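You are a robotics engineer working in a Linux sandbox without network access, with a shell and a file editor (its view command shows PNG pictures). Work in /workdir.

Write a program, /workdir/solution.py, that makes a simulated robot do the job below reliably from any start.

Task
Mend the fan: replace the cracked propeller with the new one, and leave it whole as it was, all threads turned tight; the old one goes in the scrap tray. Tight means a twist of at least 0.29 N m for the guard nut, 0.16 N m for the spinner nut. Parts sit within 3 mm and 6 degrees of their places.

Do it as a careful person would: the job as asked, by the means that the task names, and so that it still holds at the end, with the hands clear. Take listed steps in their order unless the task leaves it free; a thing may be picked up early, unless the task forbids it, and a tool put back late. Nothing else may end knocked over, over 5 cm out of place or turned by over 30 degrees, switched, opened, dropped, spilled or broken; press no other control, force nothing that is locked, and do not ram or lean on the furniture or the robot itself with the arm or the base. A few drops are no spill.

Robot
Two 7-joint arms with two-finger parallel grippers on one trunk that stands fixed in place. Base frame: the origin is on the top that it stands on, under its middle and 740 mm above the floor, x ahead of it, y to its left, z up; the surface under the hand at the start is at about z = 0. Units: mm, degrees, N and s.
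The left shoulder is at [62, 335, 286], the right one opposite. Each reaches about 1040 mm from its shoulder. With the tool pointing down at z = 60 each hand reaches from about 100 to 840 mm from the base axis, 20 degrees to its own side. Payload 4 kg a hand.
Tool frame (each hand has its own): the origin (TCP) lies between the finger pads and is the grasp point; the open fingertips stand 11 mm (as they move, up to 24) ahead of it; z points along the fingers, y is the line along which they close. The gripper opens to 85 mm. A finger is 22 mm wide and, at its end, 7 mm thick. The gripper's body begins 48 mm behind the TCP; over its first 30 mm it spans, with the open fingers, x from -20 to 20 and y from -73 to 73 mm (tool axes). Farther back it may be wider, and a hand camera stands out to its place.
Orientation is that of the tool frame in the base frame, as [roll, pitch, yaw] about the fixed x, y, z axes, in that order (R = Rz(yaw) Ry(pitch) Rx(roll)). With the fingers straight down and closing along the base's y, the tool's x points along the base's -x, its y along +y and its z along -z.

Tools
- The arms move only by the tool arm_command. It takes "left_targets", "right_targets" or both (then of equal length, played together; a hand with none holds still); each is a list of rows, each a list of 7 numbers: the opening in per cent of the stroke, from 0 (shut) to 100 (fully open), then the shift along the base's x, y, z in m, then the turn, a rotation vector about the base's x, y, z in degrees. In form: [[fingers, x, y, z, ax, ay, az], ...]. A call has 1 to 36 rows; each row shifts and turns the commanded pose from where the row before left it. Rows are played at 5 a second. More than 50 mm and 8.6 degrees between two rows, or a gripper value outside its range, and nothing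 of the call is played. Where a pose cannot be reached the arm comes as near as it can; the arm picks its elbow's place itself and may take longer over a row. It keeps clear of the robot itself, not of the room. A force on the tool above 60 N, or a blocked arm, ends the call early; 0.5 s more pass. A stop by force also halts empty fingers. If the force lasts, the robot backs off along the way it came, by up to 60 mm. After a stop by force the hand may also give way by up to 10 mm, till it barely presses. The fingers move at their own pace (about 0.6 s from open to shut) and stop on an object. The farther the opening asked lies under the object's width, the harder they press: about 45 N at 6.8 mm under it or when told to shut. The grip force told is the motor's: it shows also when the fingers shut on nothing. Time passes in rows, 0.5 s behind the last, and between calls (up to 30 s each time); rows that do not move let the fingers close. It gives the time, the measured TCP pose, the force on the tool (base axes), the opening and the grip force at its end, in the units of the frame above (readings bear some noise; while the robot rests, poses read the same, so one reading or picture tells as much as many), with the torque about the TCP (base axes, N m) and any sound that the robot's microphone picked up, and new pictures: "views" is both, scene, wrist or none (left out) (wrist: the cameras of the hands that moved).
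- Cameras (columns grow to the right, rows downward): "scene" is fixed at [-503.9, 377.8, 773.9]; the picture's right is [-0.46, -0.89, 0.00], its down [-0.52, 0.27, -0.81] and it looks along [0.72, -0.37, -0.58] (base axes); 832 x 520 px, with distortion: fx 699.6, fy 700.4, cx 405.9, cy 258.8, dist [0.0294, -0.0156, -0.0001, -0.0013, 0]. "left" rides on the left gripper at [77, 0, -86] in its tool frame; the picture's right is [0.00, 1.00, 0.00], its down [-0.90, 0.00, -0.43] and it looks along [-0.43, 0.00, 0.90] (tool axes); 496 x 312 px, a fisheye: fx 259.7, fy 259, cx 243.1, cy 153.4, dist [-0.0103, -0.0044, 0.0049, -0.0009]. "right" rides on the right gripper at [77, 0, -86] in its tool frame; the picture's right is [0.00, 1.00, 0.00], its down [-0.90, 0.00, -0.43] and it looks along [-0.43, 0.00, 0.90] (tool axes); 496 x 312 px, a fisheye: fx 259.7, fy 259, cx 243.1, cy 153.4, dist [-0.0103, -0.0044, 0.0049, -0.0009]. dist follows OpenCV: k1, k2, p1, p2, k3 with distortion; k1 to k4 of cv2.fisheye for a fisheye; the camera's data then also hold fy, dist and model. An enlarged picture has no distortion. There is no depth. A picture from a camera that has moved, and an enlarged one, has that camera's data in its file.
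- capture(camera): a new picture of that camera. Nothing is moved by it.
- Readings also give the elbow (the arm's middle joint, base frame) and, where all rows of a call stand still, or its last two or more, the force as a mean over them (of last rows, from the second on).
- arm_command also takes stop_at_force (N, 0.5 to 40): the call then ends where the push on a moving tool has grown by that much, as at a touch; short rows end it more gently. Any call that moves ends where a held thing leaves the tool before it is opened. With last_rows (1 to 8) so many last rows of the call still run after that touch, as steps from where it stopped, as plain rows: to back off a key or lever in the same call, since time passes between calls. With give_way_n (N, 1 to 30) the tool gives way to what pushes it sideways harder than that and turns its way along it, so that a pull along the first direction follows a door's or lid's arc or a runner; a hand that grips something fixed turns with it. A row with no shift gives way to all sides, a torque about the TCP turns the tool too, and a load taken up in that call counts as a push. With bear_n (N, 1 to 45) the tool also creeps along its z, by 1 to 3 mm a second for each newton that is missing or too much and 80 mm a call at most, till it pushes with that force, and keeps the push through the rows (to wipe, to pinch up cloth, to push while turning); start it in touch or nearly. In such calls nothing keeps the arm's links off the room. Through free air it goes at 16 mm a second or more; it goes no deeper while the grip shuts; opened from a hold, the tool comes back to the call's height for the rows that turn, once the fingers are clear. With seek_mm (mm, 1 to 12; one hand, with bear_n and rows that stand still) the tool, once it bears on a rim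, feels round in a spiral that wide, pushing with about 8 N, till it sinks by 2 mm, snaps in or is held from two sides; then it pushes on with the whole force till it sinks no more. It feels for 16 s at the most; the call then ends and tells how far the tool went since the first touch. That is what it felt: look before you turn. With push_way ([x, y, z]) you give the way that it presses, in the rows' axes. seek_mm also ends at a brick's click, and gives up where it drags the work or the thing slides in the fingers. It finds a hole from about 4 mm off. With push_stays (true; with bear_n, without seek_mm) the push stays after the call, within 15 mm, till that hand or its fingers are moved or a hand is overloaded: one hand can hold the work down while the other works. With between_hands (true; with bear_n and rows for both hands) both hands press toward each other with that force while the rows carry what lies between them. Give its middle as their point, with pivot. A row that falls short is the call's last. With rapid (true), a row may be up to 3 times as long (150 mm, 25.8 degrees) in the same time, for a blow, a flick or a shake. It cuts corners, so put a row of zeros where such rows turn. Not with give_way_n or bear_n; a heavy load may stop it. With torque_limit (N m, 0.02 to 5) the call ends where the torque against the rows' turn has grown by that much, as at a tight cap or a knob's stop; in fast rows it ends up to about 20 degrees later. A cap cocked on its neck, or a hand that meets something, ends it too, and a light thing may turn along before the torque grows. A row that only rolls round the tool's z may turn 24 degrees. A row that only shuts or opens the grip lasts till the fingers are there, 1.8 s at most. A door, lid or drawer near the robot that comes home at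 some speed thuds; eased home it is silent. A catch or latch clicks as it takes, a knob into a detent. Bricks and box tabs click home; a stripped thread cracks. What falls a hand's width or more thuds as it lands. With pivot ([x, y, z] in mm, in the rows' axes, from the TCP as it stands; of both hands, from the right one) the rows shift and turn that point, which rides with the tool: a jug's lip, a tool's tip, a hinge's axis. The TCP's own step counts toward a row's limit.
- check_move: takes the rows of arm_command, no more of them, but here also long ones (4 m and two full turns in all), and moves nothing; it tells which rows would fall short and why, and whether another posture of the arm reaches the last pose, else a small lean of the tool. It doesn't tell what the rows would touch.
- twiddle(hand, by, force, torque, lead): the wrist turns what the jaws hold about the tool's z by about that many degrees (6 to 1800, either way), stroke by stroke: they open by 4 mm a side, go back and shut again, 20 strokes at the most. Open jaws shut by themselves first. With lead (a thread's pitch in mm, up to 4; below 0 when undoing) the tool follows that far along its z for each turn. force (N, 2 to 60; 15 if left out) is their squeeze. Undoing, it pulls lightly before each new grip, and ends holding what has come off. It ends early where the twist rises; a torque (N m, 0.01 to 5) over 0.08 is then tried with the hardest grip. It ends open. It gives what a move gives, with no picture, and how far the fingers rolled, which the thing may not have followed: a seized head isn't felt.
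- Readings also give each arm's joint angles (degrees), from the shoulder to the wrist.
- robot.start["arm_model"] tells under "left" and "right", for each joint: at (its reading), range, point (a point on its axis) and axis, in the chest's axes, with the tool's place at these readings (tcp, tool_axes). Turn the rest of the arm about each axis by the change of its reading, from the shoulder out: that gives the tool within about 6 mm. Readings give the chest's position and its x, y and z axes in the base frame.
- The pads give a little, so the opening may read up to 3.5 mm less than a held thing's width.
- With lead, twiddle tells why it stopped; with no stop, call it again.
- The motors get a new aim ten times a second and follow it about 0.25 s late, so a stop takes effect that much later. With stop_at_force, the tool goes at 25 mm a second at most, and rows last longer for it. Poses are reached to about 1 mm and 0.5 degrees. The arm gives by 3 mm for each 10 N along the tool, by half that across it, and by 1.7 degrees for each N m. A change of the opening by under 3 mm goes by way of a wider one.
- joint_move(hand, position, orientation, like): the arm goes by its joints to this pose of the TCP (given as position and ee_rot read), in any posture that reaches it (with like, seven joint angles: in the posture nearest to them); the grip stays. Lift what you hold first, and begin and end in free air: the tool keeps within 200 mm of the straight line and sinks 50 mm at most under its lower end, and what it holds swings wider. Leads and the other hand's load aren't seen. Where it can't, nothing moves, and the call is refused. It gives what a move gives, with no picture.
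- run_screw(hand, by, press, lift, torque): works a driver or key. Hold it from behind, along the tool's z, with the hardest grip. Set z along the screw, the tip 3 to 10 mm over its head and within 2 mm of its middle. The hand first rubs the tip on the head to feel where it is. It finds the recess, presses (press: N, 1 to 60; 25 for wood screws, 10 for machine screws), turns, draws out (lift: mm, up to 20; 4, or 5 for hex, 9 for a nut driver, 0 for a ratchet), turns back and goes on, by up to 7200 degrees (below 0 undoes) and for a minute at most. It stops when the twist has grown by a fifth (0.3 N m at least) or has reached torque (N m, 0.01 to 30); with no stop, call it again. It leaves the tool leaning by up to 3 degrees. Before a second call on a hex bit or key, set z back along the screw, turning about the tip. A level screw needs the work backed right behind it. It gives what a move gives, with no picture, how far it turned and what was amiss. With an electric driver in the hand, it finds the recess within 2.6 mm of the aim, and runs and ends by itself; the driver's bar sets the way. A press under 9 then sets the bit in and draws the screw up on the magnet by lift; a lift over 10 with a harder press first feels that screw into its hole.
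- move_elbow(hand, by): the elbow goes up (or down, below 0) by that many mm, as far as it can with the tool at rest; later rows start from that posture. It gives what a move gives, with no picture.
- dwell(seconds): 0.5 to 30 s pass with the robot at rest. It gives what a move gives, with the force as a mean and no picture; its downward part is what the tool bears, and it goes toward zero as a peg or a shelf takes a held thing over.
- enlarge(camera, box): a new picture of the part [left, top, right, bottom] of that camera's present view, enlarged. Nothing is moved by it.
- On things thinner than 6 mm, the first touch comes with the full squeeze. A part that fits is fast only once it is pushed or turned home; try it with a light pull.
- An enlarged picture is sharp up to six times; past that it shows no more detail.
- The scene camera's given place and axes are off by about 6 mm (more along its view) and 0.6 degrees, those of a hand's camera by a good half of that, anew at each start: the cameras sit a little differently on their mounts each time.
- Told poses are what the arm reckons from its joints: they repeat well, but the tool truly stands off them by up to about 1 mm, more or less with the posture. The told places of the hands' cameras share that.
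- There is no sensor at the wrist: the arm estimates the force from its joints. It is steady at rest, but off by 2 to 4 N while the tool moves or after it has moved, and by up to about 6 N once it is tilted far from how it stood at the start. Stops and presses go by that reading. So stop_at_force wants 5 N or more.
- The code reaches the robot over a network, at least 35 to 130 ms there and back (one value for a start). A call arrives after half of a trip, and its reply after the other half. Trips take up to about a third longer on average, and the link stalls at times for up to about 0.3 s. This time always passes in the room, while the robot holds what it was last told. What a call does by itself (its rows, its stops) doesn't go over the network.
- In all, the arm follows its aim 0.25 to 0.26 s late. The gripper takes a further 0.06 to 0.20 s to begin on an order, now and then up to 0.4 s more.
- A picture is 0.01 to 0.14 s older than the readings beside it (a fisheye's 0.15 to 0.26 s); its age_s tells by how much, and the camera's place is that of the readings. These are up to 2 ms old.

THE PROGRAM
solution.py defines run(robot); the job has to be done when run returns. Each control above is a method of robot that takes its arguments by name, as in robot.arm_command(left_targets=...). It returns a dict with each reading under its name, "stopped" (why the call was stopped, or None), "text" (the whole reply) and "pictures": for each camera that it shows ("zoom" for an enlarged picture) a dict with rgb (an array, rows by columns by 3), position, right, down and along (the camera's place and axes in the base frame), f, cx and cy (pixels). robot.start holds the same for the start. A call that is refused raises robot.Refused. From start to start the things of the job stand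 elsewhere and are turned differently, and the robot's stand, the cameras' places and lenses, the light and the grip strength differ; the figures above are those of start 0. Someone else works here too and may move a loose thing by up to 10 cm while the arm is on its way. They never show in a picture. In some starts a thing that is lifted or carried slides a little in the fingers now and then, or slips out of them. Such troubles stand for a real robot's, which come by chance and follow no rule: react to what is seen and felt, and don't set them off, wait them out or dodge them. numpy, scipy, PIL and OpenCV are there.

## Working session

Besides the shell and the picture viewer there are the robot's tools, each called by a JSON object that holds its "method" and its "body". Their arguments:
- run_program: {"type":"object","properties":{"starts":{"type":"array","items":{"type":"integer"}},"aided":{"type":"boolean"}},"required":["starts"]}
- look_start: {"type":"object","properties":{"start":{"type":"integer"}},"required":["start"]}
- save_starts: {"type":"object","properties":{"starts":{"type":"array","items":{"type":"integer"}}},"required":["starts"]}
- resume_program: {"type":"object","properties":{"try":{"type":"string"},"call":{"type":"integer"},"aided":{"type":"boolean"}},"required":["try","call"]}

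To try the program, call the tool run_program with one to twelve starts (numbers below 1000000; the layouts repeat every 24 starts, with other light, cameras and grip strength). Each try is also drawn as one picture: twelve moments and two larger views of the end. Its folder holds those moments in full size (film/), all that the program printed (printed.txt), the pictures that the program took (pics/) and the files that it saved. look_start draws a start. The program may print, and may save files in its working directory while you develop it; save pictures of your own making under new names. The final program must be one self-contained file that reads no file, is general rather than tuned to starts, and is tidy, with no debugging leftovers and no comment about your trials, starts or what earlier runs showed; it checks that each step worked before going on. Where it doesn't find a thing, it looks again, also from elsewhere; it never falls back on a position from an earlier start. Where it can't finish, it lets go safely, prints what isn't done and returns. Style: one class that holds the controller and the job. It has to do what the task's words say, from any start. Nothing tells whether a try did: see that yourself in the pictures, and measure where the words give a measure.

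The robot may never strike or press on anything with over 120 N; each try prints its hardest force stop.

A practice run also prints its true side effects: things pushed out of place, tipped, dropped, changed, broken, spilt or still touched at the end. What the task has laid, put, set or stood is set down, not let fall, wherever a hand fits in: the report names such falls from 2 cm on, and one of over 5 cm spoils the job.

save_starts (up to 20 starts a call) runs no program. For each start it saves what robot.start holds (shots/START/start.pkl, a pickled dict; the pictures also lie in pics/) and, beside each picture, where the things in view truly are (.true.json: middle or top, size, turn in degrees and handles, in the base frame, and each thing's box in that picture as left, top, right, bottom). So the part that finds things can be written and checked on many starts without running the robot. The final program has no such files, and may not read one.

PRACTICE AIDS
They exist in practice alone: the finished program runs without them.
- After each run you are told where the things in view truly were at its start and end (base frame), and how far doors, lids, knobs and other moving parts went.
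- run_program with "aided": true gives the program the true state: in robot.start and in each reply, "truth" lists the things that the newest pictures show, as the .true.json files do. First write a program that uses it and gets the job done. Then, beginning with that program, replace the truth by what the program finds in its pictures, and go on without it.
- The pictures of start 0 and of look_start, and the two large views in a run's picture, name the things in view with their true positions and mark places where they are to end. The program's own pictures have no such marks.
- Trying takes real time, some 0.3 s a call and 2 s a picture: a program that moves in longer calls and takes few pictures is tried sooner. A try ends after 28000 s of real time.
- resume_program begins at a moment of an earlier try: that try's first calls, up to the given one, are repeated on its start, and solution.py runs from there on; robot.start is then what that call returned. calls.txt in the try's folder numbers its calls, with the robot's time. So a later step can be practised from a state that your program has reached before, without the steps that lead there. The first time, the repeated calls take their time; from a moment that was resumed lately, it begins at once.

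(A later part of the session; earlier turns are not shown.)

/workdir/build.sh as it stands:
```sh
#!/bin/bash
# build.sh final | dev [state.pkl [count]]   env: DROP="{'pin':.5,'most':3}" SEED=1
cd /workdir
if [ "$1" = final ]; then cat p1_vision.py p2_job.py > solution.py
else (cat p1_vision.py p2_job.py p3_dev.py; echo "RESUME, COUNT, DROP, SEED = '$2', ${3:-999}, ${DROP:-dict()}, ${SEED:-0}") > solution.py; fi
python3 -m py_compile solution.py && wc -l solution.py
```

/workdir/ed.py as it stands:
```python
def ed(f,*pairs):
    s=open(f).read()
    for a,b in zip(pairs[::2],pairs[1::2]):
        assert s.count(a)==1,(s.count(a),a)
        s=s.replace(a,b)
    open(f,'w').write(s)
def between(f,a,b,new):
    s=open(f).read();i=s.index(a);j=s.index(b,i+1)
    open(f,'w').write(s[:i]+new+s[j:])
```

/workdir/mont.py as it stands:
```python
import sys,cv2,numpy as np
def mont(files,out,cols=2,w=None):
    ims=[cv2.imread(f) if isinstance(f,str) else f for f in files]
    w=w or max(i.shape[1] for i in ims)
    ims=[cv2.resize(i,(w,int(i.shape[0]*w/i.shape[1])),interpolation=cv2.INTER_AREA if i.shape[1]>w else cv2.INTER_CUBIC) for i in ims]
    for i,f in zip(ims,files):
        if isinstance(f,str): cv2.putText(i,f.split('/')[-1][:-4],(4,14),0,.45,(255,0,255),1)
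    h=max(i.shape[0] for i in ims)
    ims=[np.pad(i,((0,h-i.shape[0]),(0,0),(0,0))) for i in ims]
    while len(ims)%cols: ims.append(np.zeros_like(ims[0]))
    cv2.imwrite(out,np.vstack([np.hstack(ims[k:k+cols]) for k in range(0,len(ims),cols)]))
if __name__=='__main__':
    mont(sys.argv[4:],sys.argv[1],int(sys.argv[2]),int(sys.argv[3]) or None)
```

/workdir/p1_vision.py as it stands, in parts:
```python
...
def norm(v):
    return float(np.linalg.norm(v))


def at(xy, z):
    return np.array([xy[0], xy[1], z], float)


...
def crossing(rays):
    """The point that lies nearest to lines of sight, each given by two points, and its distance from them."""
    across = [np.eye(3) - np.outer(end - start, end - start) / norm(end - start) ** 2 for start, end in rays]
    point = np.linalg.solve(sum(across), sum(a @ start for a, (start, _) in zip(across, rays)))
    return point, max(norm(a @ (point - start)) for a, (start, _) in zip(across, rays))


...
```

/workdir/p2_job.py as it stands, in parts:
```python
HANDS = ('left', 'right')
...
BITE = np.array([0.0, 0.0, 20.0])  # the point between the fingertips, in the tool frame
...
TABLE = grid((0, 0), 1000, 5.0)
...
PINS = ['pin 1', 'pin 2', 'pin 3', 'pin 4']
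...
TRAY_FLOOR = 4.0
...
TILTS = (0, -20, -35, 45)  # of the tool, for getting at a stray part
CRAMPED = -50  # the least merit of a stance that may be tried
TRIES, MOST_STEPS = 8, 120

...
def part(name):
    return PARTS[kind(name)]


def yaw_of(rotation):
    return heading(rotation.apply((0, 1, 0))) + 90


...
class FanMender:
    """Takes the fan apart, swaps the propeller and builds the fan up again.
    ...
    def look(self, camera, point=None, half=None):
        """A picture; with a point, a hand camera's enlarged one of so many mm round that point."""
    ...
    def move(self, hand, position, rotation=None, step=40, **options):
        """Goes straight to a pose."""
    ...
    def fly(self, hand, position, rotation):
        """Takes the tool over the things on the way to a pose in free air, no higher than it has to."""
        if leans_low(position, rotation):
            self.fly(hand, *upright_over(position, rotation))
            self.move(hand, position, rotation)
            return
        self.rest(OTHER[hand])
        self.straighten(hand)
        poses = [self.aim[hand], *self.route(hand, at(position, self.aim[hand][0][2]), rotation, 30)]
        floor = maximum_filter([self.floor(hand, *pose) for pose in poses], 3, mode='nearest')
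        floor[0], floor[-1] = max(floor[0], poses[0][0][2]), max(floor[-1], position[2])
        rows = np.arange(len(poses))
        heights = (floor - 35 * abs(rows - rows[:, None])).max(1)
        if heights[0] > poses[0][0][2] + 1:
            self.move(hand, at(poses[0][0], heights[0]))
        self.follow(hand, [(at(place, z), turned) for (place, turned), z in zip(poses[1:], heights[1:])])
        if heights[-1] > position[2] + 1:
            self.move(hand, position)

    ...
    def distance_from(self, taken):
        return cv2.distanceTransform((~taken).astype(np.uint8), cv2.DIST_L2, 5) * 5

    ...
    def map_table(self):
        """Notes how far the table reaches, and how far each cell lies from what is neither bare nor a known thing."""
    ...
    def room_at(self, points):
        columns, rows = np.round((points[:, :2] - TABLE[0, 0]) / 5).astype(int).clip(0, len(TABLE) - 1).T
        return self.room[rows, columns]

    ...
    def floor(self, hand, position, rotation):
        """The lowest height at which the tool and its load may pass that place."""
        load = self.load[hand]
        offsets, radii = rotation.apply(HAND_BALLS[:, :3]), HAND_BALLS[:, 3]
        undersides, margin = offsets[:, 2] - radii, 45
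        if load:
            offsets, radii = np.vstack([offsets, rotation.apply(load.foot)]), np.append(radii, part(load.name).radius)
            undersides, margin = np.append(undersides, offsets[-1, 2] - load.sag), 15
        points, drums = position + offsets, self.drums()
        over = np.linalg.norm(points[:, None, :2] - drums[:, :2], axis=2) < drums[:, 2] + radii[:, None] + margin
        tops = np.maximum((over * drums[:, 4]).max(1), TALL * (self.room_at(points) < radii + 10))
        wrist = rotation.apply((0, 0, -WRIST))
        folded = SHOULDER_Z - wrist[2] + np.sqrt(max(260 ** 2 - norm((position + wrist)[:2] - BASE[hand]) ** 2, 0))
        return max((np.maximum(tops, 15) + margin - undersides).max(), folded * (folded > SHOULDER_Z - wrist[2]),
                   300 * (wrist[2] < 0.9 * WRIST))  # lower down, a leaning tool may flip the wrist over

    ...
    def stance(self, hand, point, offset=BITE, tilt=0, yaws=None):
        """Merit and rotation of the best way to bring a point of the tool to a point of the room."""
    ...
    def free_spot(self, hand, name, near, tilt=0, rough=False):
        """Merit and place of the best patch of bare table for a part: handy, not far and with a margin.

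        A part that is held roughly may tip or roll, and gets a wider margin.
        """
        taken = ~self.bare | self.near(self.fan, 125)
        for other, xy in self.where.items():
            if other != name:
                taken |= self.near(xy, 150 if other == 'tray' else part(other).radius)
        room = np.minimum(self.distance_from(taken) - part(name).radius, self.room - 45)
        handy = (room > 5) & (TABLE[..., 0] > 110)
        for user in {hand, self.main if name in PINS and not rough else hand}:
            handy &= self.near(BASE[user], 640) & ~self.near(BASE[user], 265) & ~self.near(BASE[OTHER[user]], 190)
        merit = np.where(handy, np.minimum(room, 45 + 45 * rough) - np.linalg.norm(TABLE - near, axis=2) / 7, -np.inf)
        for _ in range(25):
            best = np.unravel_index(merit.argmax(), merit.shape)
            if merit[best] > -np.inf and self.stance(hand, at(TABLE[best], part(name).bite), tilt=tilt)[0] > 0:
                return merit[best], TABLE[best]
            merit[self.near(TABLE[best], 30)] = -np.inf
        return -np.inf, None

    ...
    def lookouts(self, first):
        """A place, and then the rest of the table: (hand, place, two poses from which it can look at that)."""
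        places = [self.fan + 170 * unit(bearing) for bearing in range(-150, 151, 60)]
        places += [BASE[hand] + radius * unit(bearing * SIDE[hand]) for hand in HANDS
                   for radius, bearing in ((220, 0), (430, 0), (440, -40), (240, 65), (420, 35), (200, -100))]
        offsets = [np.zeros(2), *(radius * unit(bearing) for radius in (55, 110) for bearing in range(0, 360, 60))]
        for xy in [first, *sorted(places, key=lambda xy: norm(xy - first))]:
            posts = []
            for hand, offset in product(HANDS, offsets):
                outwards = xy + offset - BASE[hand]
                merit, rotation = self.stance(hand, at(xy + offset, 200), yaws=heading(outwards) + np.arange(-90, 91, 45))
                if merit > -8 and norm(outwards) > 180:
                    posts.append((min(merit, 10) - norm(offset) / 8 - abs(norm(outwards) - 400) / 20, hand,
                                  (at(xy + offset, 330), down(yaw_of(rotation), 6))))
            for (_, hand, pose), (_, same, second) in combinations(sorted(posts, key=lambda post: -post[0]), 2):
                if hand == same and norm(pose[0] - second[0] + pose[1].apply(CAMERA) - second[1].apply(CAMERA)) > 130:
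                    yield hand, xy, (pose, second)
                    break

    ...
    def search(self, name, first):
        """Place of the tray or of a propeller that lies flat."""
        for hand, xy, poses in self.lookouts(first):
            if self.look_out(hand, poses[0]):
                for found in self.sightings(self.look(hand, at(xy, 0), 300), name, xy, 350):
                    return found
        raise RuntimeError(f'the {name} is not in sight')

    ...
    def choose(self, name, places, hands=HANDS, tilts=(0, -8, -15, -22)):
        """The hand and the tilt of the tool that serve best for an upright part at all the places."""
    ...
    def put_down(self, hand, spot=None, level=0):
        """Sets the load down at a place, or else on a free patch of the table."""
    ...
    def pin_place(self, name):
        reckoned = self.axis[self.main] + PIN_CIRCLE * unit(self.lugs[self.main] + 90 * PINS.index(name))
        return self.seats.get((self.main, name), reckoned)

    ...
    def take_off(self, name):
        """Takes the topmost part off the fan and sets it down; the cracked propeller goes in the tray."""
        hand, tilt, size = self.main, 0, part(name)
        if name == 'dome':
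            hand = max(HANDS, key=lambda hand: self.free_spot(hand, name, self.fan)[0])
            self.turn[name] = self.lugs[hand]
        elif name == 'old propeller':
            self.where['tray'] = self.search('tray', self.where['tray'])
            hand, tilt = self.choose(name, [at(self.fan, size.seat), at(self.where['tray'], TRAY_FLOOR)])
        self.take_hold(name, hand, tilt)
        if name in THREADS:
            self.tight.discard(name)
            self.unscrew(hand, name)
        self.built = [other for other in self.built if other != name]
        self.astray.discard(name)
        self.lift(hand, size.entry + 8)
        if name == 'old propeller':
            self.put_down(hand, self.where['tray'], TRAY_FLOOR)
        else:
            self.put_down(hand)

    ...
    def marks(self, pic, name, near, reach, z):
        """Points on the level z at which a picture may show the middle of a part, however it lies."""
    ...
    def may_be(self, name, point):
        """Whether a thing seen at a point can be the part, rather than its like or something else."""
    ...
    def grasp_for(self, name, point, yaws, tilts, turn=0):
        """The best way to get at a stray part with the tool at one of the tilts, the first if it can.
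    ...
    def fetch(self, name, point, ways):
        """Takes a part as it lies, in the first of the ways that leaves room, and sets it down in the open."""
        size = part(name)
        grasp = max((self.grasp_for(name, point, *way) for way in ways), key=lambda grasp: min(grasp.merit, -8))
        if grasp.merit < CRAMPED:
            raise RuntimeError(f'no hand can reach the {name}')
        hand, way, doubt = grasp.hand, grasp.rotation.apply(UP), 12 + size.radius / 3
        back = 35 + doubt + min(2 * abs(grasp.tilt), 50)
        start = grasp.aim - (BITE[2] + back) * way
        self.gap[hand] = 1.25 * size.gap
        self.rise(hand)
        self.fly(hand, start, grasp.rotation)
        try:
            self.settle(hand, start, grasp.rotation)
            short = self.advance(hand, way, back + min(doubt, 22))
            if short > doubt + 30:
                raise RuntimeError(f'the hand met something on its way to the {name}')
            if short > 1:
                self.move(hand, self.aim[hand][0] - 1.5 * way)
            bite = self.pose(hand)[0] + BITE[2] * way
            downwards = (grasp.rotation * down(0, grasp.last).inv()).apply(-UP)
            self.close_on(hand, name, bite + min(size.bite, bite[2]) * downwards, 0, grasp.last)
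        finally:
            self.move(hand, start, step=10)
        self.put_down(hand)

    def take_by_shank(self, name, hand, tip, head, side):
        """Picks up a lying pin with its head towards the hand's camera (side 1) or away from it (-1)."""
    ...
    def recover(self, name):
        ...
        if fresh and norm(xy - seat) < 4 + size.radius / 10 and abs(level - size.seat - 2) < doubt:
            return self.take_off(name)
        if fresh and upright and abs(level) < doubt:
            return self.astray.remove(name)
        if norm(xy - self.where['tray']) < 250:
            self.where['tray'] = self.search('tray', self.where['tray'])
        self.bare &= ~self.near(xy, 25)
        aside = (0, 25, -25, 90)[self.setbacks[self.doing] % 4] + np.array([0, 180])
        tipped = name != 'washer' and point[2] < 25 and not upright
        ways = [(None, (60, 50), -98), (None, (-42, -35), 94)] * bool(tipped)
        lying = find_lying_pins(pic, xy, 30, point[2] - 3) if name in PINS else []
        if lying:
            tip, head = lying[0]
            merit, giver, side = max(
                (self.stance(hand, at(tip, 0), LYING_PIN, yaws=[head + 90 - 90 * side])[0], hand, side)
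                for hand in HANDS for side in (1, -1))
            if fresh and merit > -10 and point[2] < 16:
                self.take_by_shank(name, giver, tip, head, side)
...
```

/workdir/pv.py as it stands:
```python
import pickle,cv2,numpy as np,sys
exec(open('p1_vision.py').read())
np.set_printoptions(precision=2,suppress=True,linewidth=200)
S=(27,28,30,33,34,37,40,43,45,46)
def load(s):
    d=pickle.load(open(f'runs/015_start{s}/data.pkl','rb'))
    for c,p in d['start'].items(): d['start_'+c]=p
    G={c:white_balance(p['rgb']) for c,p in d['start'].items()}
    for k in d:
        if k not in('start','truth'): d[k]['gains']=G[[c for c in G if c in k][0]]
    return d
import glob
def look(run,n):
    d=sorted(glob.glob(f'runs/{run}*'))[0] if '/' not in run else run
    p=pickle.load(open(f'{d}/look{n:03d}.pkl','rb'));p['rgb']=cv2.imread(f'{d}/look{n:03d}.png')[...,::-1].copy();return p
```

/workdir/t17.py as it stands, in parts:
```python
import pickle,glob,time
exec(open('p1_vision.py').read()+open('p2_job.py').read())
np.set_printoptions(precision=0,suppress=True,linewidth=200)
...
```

View /workdir/m.png

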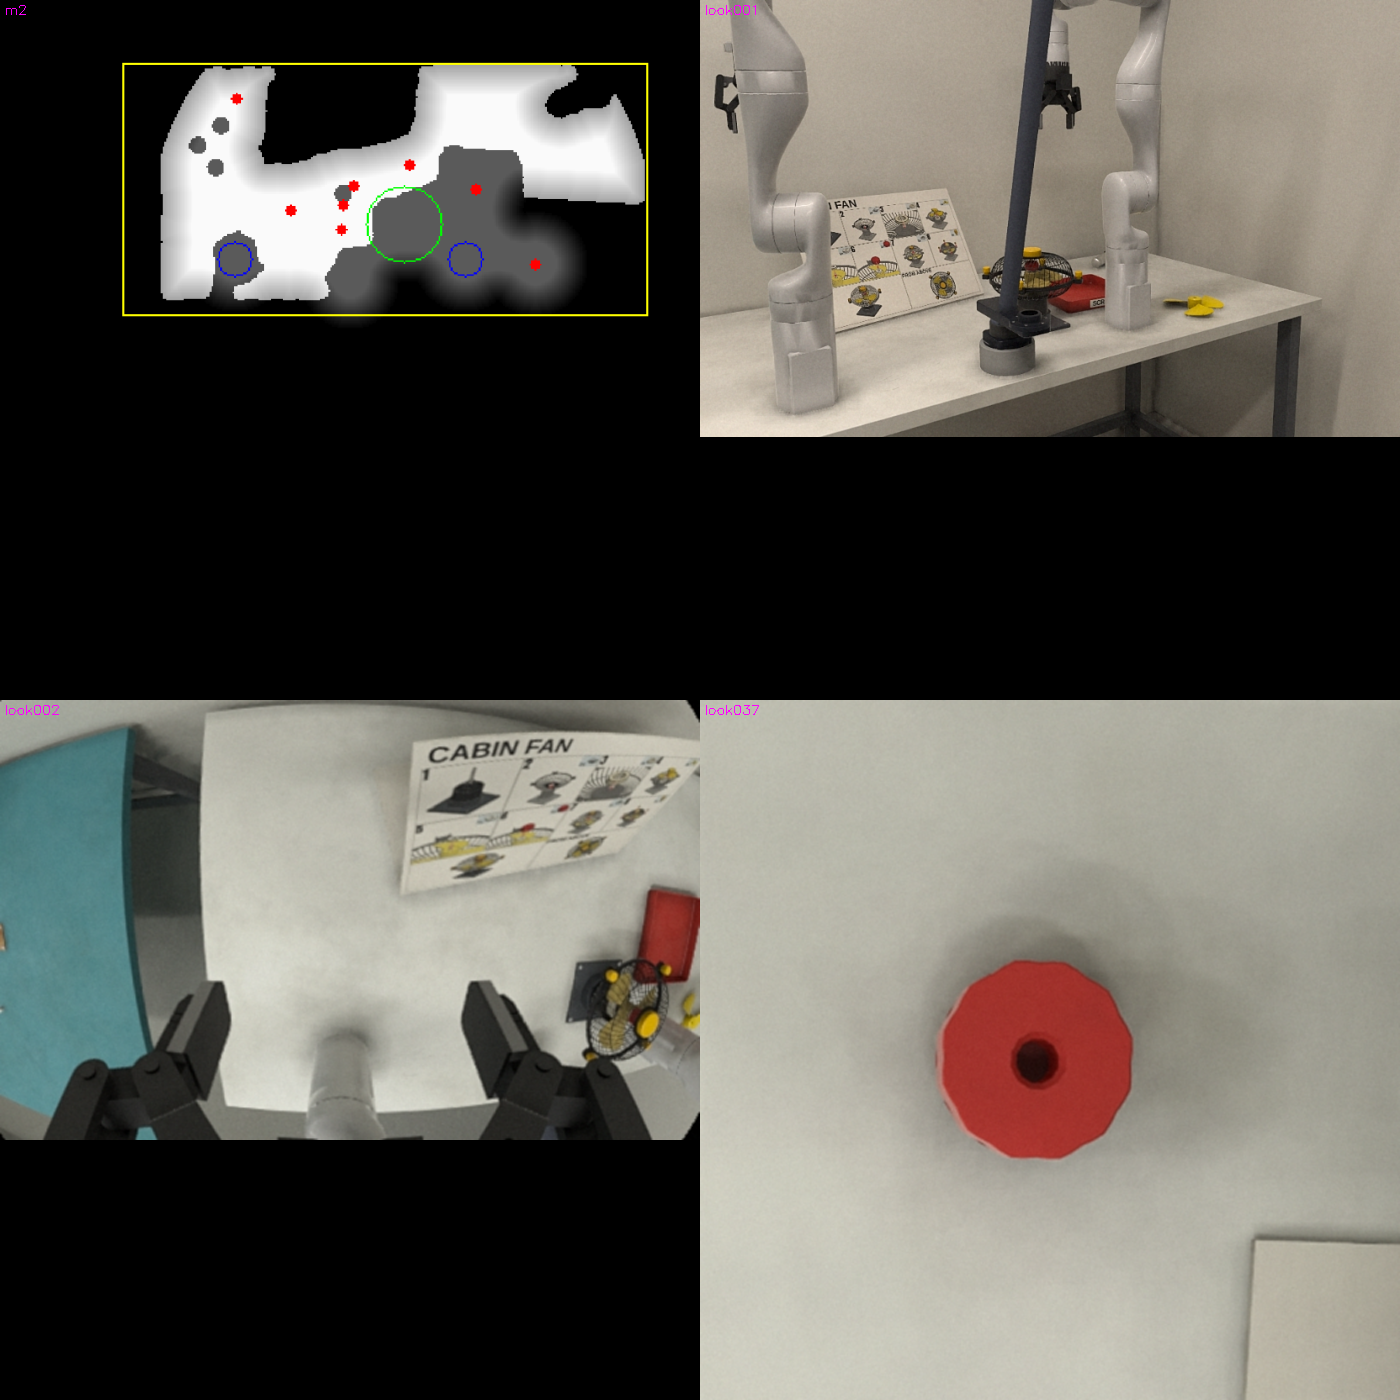

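```bash
cd /workdir && cat > e8.py <<'E'
from ed import *
F='p2_job.py'
ed(F,
'''        floor[0], floor[-1] = max(floor[0], poses[0][0][2]), max(floor[-1], position[2])
''','''        floor = np.maximum(floor, min(poses[0][0][2], position[2]))
        floor[0], floor[-1] = max(floor[0], poses[0][0][2]), max(floor[-1], position[2])
''',
"TALL * (self.room_at(points) < radii + 10))","TALL * (self.room_at(points) < radii + 35))",
"        tipped = name != 'washer' and point[2] < 25 and not upright\n","        tipped = name != 'washer' and point[2] < 25 and (not upright or level < -doubt)\n",
'''        room = np.minimum(self.distance_from(taken) - part(name).radius, self.room - 45)
''','''        room = np.minimum(self.distance_from(taken) - part(name).radius, self.room - 65)
''',
'''        merit = np.where(handy, np.minimum(room, 45 + 45 * rough) - np.linalg.norm(TABLE - near, axis=2) / 7, -np.inf)
        for _ in range(25):
''','''        far = np.linalg.norm(TABLE - near, axis=2)
        merit = np.where(handy, np.minimum(room, 130) - far / 25 if rough else np.minimum(room, 45) - far / 7, -np.inf)
        for _ in range(40):
''',
"            merit[self.near(TABLE[best], 30)] = -np.inf\n","            merit[self.near(TABLE[best], 40)] = -np.inf\n",
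'''        hand, tilt, size = self.main, 0, part(name)
        if name == 'dome':
            hand = max(HANDS, key=lambda hand: self.free_spot(hand, name, self.fan)[0])
            self.turn[name] = self.lugs[hand]
        elif name == 'old propeller':
            self.where['tray'] = self.search('tray', self.where['tray'])
            hand, tilt = self.choose(name, [at(self.fan, size.seat), at(self.where['tray'], TRAY_FLOOR)])
''','''        hand, tilt, size = self.main, 0, part(name)
        if name == 'old propeller':
            self.where['tray'] = self.search('tray', self.where['tray'])
            hand, tilt = self.choose(name, [at(self.fan, size.seat), at(self.where['tray'], TRAY_FLOOR)])
        elif size.radius > 50:
            hand = max(HANDS, key=lambda hand: self.free_spot(hand, name, self.fan)[0])
            hand, tilt = self.choose(name, [at(self.fan, size.seat)], [hand])
            self.turn[name] = self.lugs[hand]
''')
E
python3 e8.py; cat > t18.py <<'E'
import pickle,glob,time,sys,copy
from multiprocessing import Pool
exec(open('p1_vision.py').read()+open('p2_job.py').read())
np.set_printoptions(precision=0,suppress=True,linewidth=200)
def one(d):
    f=sorted(glob.glob(f'{d}/state*.pkl'))[4]
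    m=FanMender.__new__(FanMender); m.__dict__.update(pickle.load(open(f,'rb')))
    if m.bare.shape!=TABLE.shape[:2]: return ''
    m.map_table(); out=[]; m.seats={}
    for name in ('pin 4','pin 3','pin 2','pin 1','dome','spinner nut','washer'):
        hand=m.main; t=0
        if name=='dome':
            hand=max(HANDS,key=lambda h:m.free_spot(h,name,m.fan)[0]); t=m.choose(name,[at(m.fan,103.7)],[hand])[1]
        near=m.pin_place(name) if name in PINS else m.fan
        me,xy=m.free_spot(hand,name,near,t)
        if xy is None: out.append(name+' NONE'); continue
        m.built.remove(name); m.where[name]=xy
        if name in('dome','washer'): out.append(f'{name[0]}{hand[0]}{t}{xy}{me:.0f}')
    m.built=[]
    out.append('prop'+str([m.free_spot(h,'new propeller',m.fan)[1] is not None for h in HANDS]))
    # tipping loop
    res=[]; rng=np.random.default_rng(1)
    if len(sys.argv)>1:
      for trial in range(4):
        n=copy.copy(m); n.bare=m.bare.copy(); n.where=dict(m.where); name='spinner nut'
        cells=TABLE[n.bare&n.near(n.fan,420)&~n.near(n.fan,130)&(n.room>40)]; xy=cells[rng.integers(len(cells))]; cap=None; s=''
        for step in range(10):
            n.where[name]=xy; n.bare&=~n.near(xy,25)
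            ways=[(None,(60,50),-98),(None,(-42,-35),94)] if cap is None else [([cap+180],(45,60,20,0),-80),([cap],(-42,-20,0),80),(cap+np.array([0,180]),TILTS)]
            G=[n.grasp_for(name,at(xy,14),*w) for w in [*ways,(None,TILTS)]]
            g=max(G,key=lambda g:min(g.merit,-8))
            if g.merit<CRAMPED: s+='X'; break
            spot=n.free_spot(g.hand,name,xy,g.last,True)[1]; R=n.stance(g.hand,at(spot,7.5),BITE,g.last)[1]
            xy=spot
            if g.last==g.tilt:
                s+='p'; cap=None if cap is None else cap+yaw_of(R)-yaw_of(g.rotation)
            elif cap is None: s+='T'; cap=yaw_of(R)+180*(g.tilt>0)
            else: s+=f'U{abs(g.last-g.tilt)}'; break
        res.append(s)
    return ' '.join([d[5:],*out,*res])
with Pool(4) as p:
    for l in p.imap(one,sorted(glob.glob('runs/02[69]*'))): print(l,flush=True)
E
time python3 t18.py x
```

```text
multiprocessing.pool.RemoteTraceback: 
"""
Traceback (most recent call last):
  File "/workdir/t18.py", line 17, in one
    m.built.remove(name); m.where[name]=xy
    ~~~~~~~~~~~~~~^^^^^^
ValueError: list.remove(x): x not in list
"""

The above exception was the direct cause of the following exception:

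Traceback (most recent call last):
  File "/workdir/t18.py", line 42, in <module>
    for l in p.imap(one,sorted(glob.glob('runs/02[69]*'))): print(l,flush=True)
             ~~~~~~^^^^^^^^^^^^^^^^^^^^^^^^^^^^^^^^^^^^^^^
ValueError: list.remove(x): x not in list

real	0m0.806s
user	0m1.087s
sys	0m0.220s
```

```bash
cd /workdir && sed -i "s/m.map_table(); out=\[\]; m.seats={}/m.built=['old propeller',*WHOLE_FAN[1:]]; m.where={k:v for k,v in m.where.items() if k not in PINS}; m.map_table(); out=[]; m.seats={}/" t18.py && nproc && time python3 t18.py x
```

```text
2
026_start28 dl0[230. 535.]-25 wr0[270. 230.]-7 prop[True, True] TU42 pTU42 TU42 TU42
026_start33 dl0[310. 420.]-26 wl0[315. 255.]-27 prop[True, True] TU42 pTU42 TU42 pppppppppp
026_start50 dl0[175. 570.]-29 wr0[ 375. -115.]6 prop[True, True] pTU42 pTU42 pTU42 X
026_start55 dl0[320. 400.]-54 wl0[270.  50.]0 prop[False, True] TU42 TU42 TU42 TU42
026_start61 dr0[ 490. -200.]-28 wl0[115.  70.]-9 prop[True, True] pTppU42 TU42 pTppU42 TppU42
026_start67 dr0[ 335. -690.]-43 wl0[115.  70.]-2 prop[False, True] pTU62 TU42 TU42 TpU52
026_start70 dl0[175. 570.]-15 wr0[485. -95.]-45 prop[True, False] pppppppppp X pppppppppp pppppppppp
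026_start71 dl0[260. 505.]-21 wr0[ 325. -330.]-14 prop[True, True] pTU62 pTU62 pppppppppp TU52
029_start10 dl0[125. 590.]-18 wr0[435. -15.]-1 prop[True, True] TU42 pTU42 pTU42 pTU42
029_start13 dr0[220. 190.]-41 wl0[ 470. -160.]-5 prop[True, True] TU42 TU42 pTU42 pTU42
029_start16 dl0[215. 545.]-12 wr0[490. -55.]-10 prop[True, True] X X TU42 TU42
029_start21 dr0[ 255. -510.]-14 wl0[320. 275.]-30 prop[True, True] pppppppppp pTU52 pppppppppp TU52
029_start22 dl0[175. 570.]-15 wr0[ 310. -425.]-40 prop[True, False] X pppppppppp pppppppppp pppppppppp
029_start4 dl0[235. 530.]-24 wr0[290. 230.]-7 prop[True, True] TU42 pTU42 TU42 X
029_start6 dr0[265. 275.]-49 wl0[115.  60.]-22 prop[True, True] TU42 ppTU42 TU42 Tppppppppp
029_start7 dr0[200. 170.]-23 wl0[ 350. -200.]-13 prop[True, True] pTU42 pTU42 pTU42 Tppppppppp
real	7m48.669s
user	14m38.825s
sys	0m49.349s
```

```bash
cd /workdir && grep -A7 "call 372$" runs/029_start7/log.txt | cut -c1-220; grep -A7 "recover the pin 4.*call 1103$" runs/029_start10/log.txt | cut -c1-200; grep -n "===== recover the pin 4" runs/029_start10/log.txt | tail -5; ./sm.sh 029_start6 180 460 | cut -c1-170;  ./sm.sh 029_start16 100 460 | cut -c1-170
```

```text
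===== recover the spinner nut wall 15206 t 908.8 call 372
373 t=911.4 arm_com l locate>look_out>rise>move  p [354.4, 457.1, 323.0] r [180.0, 20.0, -77.5] F [1.2, -1.9, -0.2] w 85.2 q [10, 2, 16, 105, 20, 76, 77]  
374 t=916.6 arm_com l locate>locate>look_out>fly  p [279.5, 330.2, 330.0] r [180.0, -6.2, 45.1] F [-0.5, 0.9, -0.2] w 85.2 q [24, -16, 12, 116, 9, 77, -59]  
375 enlarge left locate>locate>look>look pic 53
      * new pro [45, -524, 13] 136 t0 | thrust  [160, -150, 123] -90 t0 | domed w [199, 172, 33] -77 t0 | spinner [351, 477, 9] -133 t180 | rim pin [332, -171, 14] -91 t0 | rim pin [275, -10, 14] -12 t0 | rim pin [216, 2
376 t=919.4 arm_com l locate>locate>look_out>fly  p [490.1, 330.8, 330.2] r [-180.0, -5.9, 90.1] F [-0.4, 0.9, -0.7] w 85.2 q [18, 17, 20, 83, 0, 81, -89]  
377 enlarge left locate>locate>look>look pic 54
      * new pro [45, -524, 13] 136 t0 | thrust  [160, -150, 123] -90 t0 | domed w [199, 172, 33] -77 t0 | spinner [351, 477, 9] -133 t180 | rim pin [332, -171, 14] -91 t0 | rim pin [275, -10, 14] -12 t0 | rim pin [216, 2
===== recover the pin 4 wall 16650 t 2112.4 call 1103
1104 t=2114.9 arm_com l locate>look_out>rise>move  p [255.2, 720.1, 322.3] r [179.8, 0.0, 138.5] F [-0.8, -0.1, 0.2] w 85.2 q [-42, 18, 30, 84, -9, 80, -66]  
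1105 t=2118.1 arm_com l locate>locate>look_out>fly  p [160.8, 547.4, 328.9] r [-179.7, -6.0, 64.5] F [-1.1, -0.3, -0.9] w 85.2 q [-40, -16, 18, 115, 6, 74, -9]  
1106 enlarge left locate>locate>look>look pic 159
      * new pro [154, 152, 107] -172 t0 | domed w [160, 150, 137] -90 t0 | spinner [160, 150, 135] 130 t0 | rim pin [232, 78, 111] -90 t0 | rim pin [232, 222, 111] -90 t1 | rim pin [88, 222, 111] -90 
1107 t=2121.2 arm_com l locate>locate>look_out>fly  p [279.7, 329.2, 328.8] r [-179.7, -6.1, -0.2] F [-0.6, -1.0, 0.0] w 85.2 q [-11, -17, -7, 116, -2, 75, 4]  
1108 enlarge left locate>locate>look>look pic 160
      * new pro [154, 152, 107] -172 t0 | domed w [160, 150, 137] -90 t0 | spinner [160, 150, 135] 130 t0 | rim pin [232, 78, 111] -90 t0 | rim pin [232, 222, 111] -90 t1 | rim pin [88, 222, 111] -90 
1701:===== recover the pin 4 wall 16608 t 2078.7 call 1081
1736:===== recover the pin 4 wall 16650 t 2112.4 call 1103
1812:===== recover the pin 4 wall 16768 t 2211.5 call 1154
1885:===== recover the pin 4 wall 16884 t 2309.1 call 1203
1960:===== recover the pin 4 wall 16986 t 2403.1 call 1253
   put dome [244.87 235.73] bias [ 1.08 -0.31 -0.  ] astray set()
== put the dome on call 193
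##### dev drop of dome row 6
!!!!! the dome slipped from the fingers
== recover the dome call 207
   located dome ('right', ([234.21,  24.46,  57.75])) | true ['[233, 24, 33] -99 t0']
== put the dome on call 213
##### dev drop of dome row 4
!!!!! the dome slipped from the fingers
== recover the dome call 225
   located dome None | true ['[236, 213, 33] 134 t180']
!!!!! the dome is not in sight
== recover the dome call 279
    290 l locate>locate>look_out>fly  p [-39.8, -233.1, 339.5] r [-179.8, -6.2, 173.7] w 85.1 q [108, 38, 27, 48, -23, 97, 98]  ['left : row 19 (row 19: the arm would mee
   located dome None | true ['[236, 213, 33] 134 t180']
!!!!! the dome is not in sight
== recover the dome call 334
   located dome None | true ['[236, 213, 33] 134 t180']
!!!!! the dome is not in sight
== recover the dome call 385
   located dome ('left', ([ 199.54, -130.4 ,  120.4 ])) | true ['[236, 213, 33] 134 t180']
    398 r fetch>grip  p [205.0, -121.7, 132.5] r [-178.8, -1.3, 26.8] w 0.0 q [25, 12, -33, 136, 11, 33, -40]  
    399 r fetch>grip  p [205.1, -121.3, 133.8] r [-178.8, -1.3, 26.8] w 78.0 q [25, 12, -33, 135, 11, 34, -40]  
!!!!! the fingers did not shut on the dome
== recover the dome call 400
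   located dome None | true ['[236, 213, 33] 134 t180']
!!!!! the dome is not in sight
== clear the hands call 458
== clear the hands call 459
##### dev drop of dome row 3
!!!!! the dome slipped from the fingers
== recover the dome call 112
   located dome ('left', ([254.95, 238.82, 106.78])) | true ['[243, 227, 89] -43 t47']
    126 l fetch>grip  p [255.8, 238.8, 122.6] r [179.6, 20.0, -129.6] w 42.4 q [33, 13, -23, 143, 40, 39, 39]  
   put dome [175.13 571.96] bias None astray {'dome'}
== recover the dome call 137
   located dome ('left', ([188.71, 593.95,  60.97])) | true ['[188, 594, 33] 154 t0']
== put the dome on call 144
!!!!! the dome does not stand where it did
== recover the dome call 147
   located dome ('left', ([133.51, 538.93,  58.32])) | true ['[133, 539, 33] 158 t0']
== put the dome on call 154
##### dev drop of dome row 5
!!!!! the dome slipped from the fingers
== recover the dome call 168
   located dome ('left', ([209.46, 488.77,  57.24])) | true ['[210, 489, 33] 107 t0']
== put the dome on call 174
##### dev drop of dome row 6
!!!!! the dome slipped from the fingers
== recover the dome call 188
   located dome ('left', ([239.17, 393.67,  59.65])) | true ['[240, 393, 33] 53 t0']
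== put the dome on call 196
##### dev drop of dome row 2
!!!!! the dome slipped from the fingers
== recover the dome call 209
   located dome ('left', ([237.66, 363.71,  58.41])) | true ['[239, 363, 33] 27 t0']
== clear the hands call 215
== clear the hands call 217
```

```bash
cd /workdir && cat > t19.py <<'E'
from pv import *
exec(open('p2_job.py').read())
for run,call,name,ns in (('029_start7',372,'spinner nut',(53,54)),('029_start10',1103,'pin 4',(159,160))):
    m=FanMender.__new__(FanMender); m.__dict__.update(pickle.load(open(f'runs/{run}/state{call:04d}.pkl','rb')))
    size=part(name); xy=m.where[name]; P=[look(run,n) for n in ns]
    print(run,xy,[p['point'] for p in P])
    rays=[[(p['position'],mk) for lv in (0,100) for mk in m.marks(p,name,xy,170,lv+size.bite)] for p in P]
    print([[r[1] for r in rr] for rr in rays])
    for pair in product(*rays):
        pt,miss=crossing(pair); print('  ',pt,miss,m.may_be(name,pt))
E
python3 t19.py; python3 mont.py m.png 4 330 runs/029_start7/look053.png runs/029_start7/look054.png runs/029_start10/look159.png runs/029_start10/look160.png
```

```text
029_start7 [350.38 479.29] [array([280., 330.,  40.]), array([490., 330.,  40.])]
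[[], []]
029_start10 [255.49 720.2 ] [array([161.43, 547.51,  40.  ]), array([280., 330.,  40.])]
[[], []]
```

View /workdir/m.png

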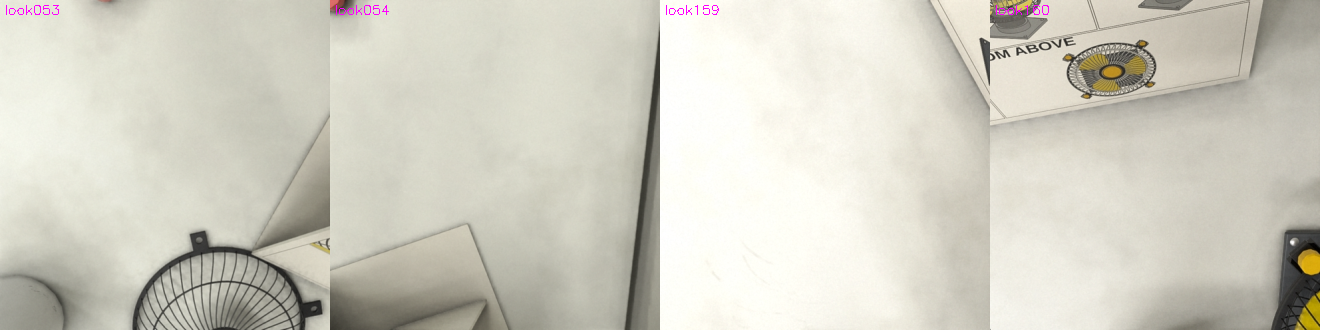

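```bash
cd /workdir && cat > e9.py <<'E'
from ed import *
F='p2_job.py'
ed(F,
"for radius in (55, 110) for bearing in range(0, 360, 60))]","for radius in (55, 110, 170) for bearing in range(0, 360, 60))]",
'''            self.move(hand, start, step=10)
        self.put_down(hand)
''','''            self.move(hand, start, step=10)
        self.put_down(hand)
        self.setbacks[self.doing] += 1  # so that a part that will not stand up is given up in the end
''',
"TRIES, MOST_STEPS = 8, 120","TRIES, MOST_STEPS = 10, 120")
E
python3 e9.py; python3 - <<'E'
import pickle,glob
for s in range(24):
    d=pickle.load(open(f'shots/{s}/start.pkl','rb')); print(s,int(abs(d['left_position'][0]*10))%4,end=' | ')
E
DROP="{'cycle':['pin','propeller','pin','washer'],'p':.7,'most':3}" SEED=7 ./build.sh dev
```

```text
0 0 | 1 0 | 2 0 | 3 2 | 4 1 | 5 0 | 6 2 | 7 3 | 8 2 | 9 0 | 10 1 | 11 1 | 12 3 | 13 1 | 14 1 | 15 0 | 16 0 | 17 3 | 18 3 | 19 3 | 20 1 | 21 2 | 22 3 | 23 0 | 1555 solution.py
```

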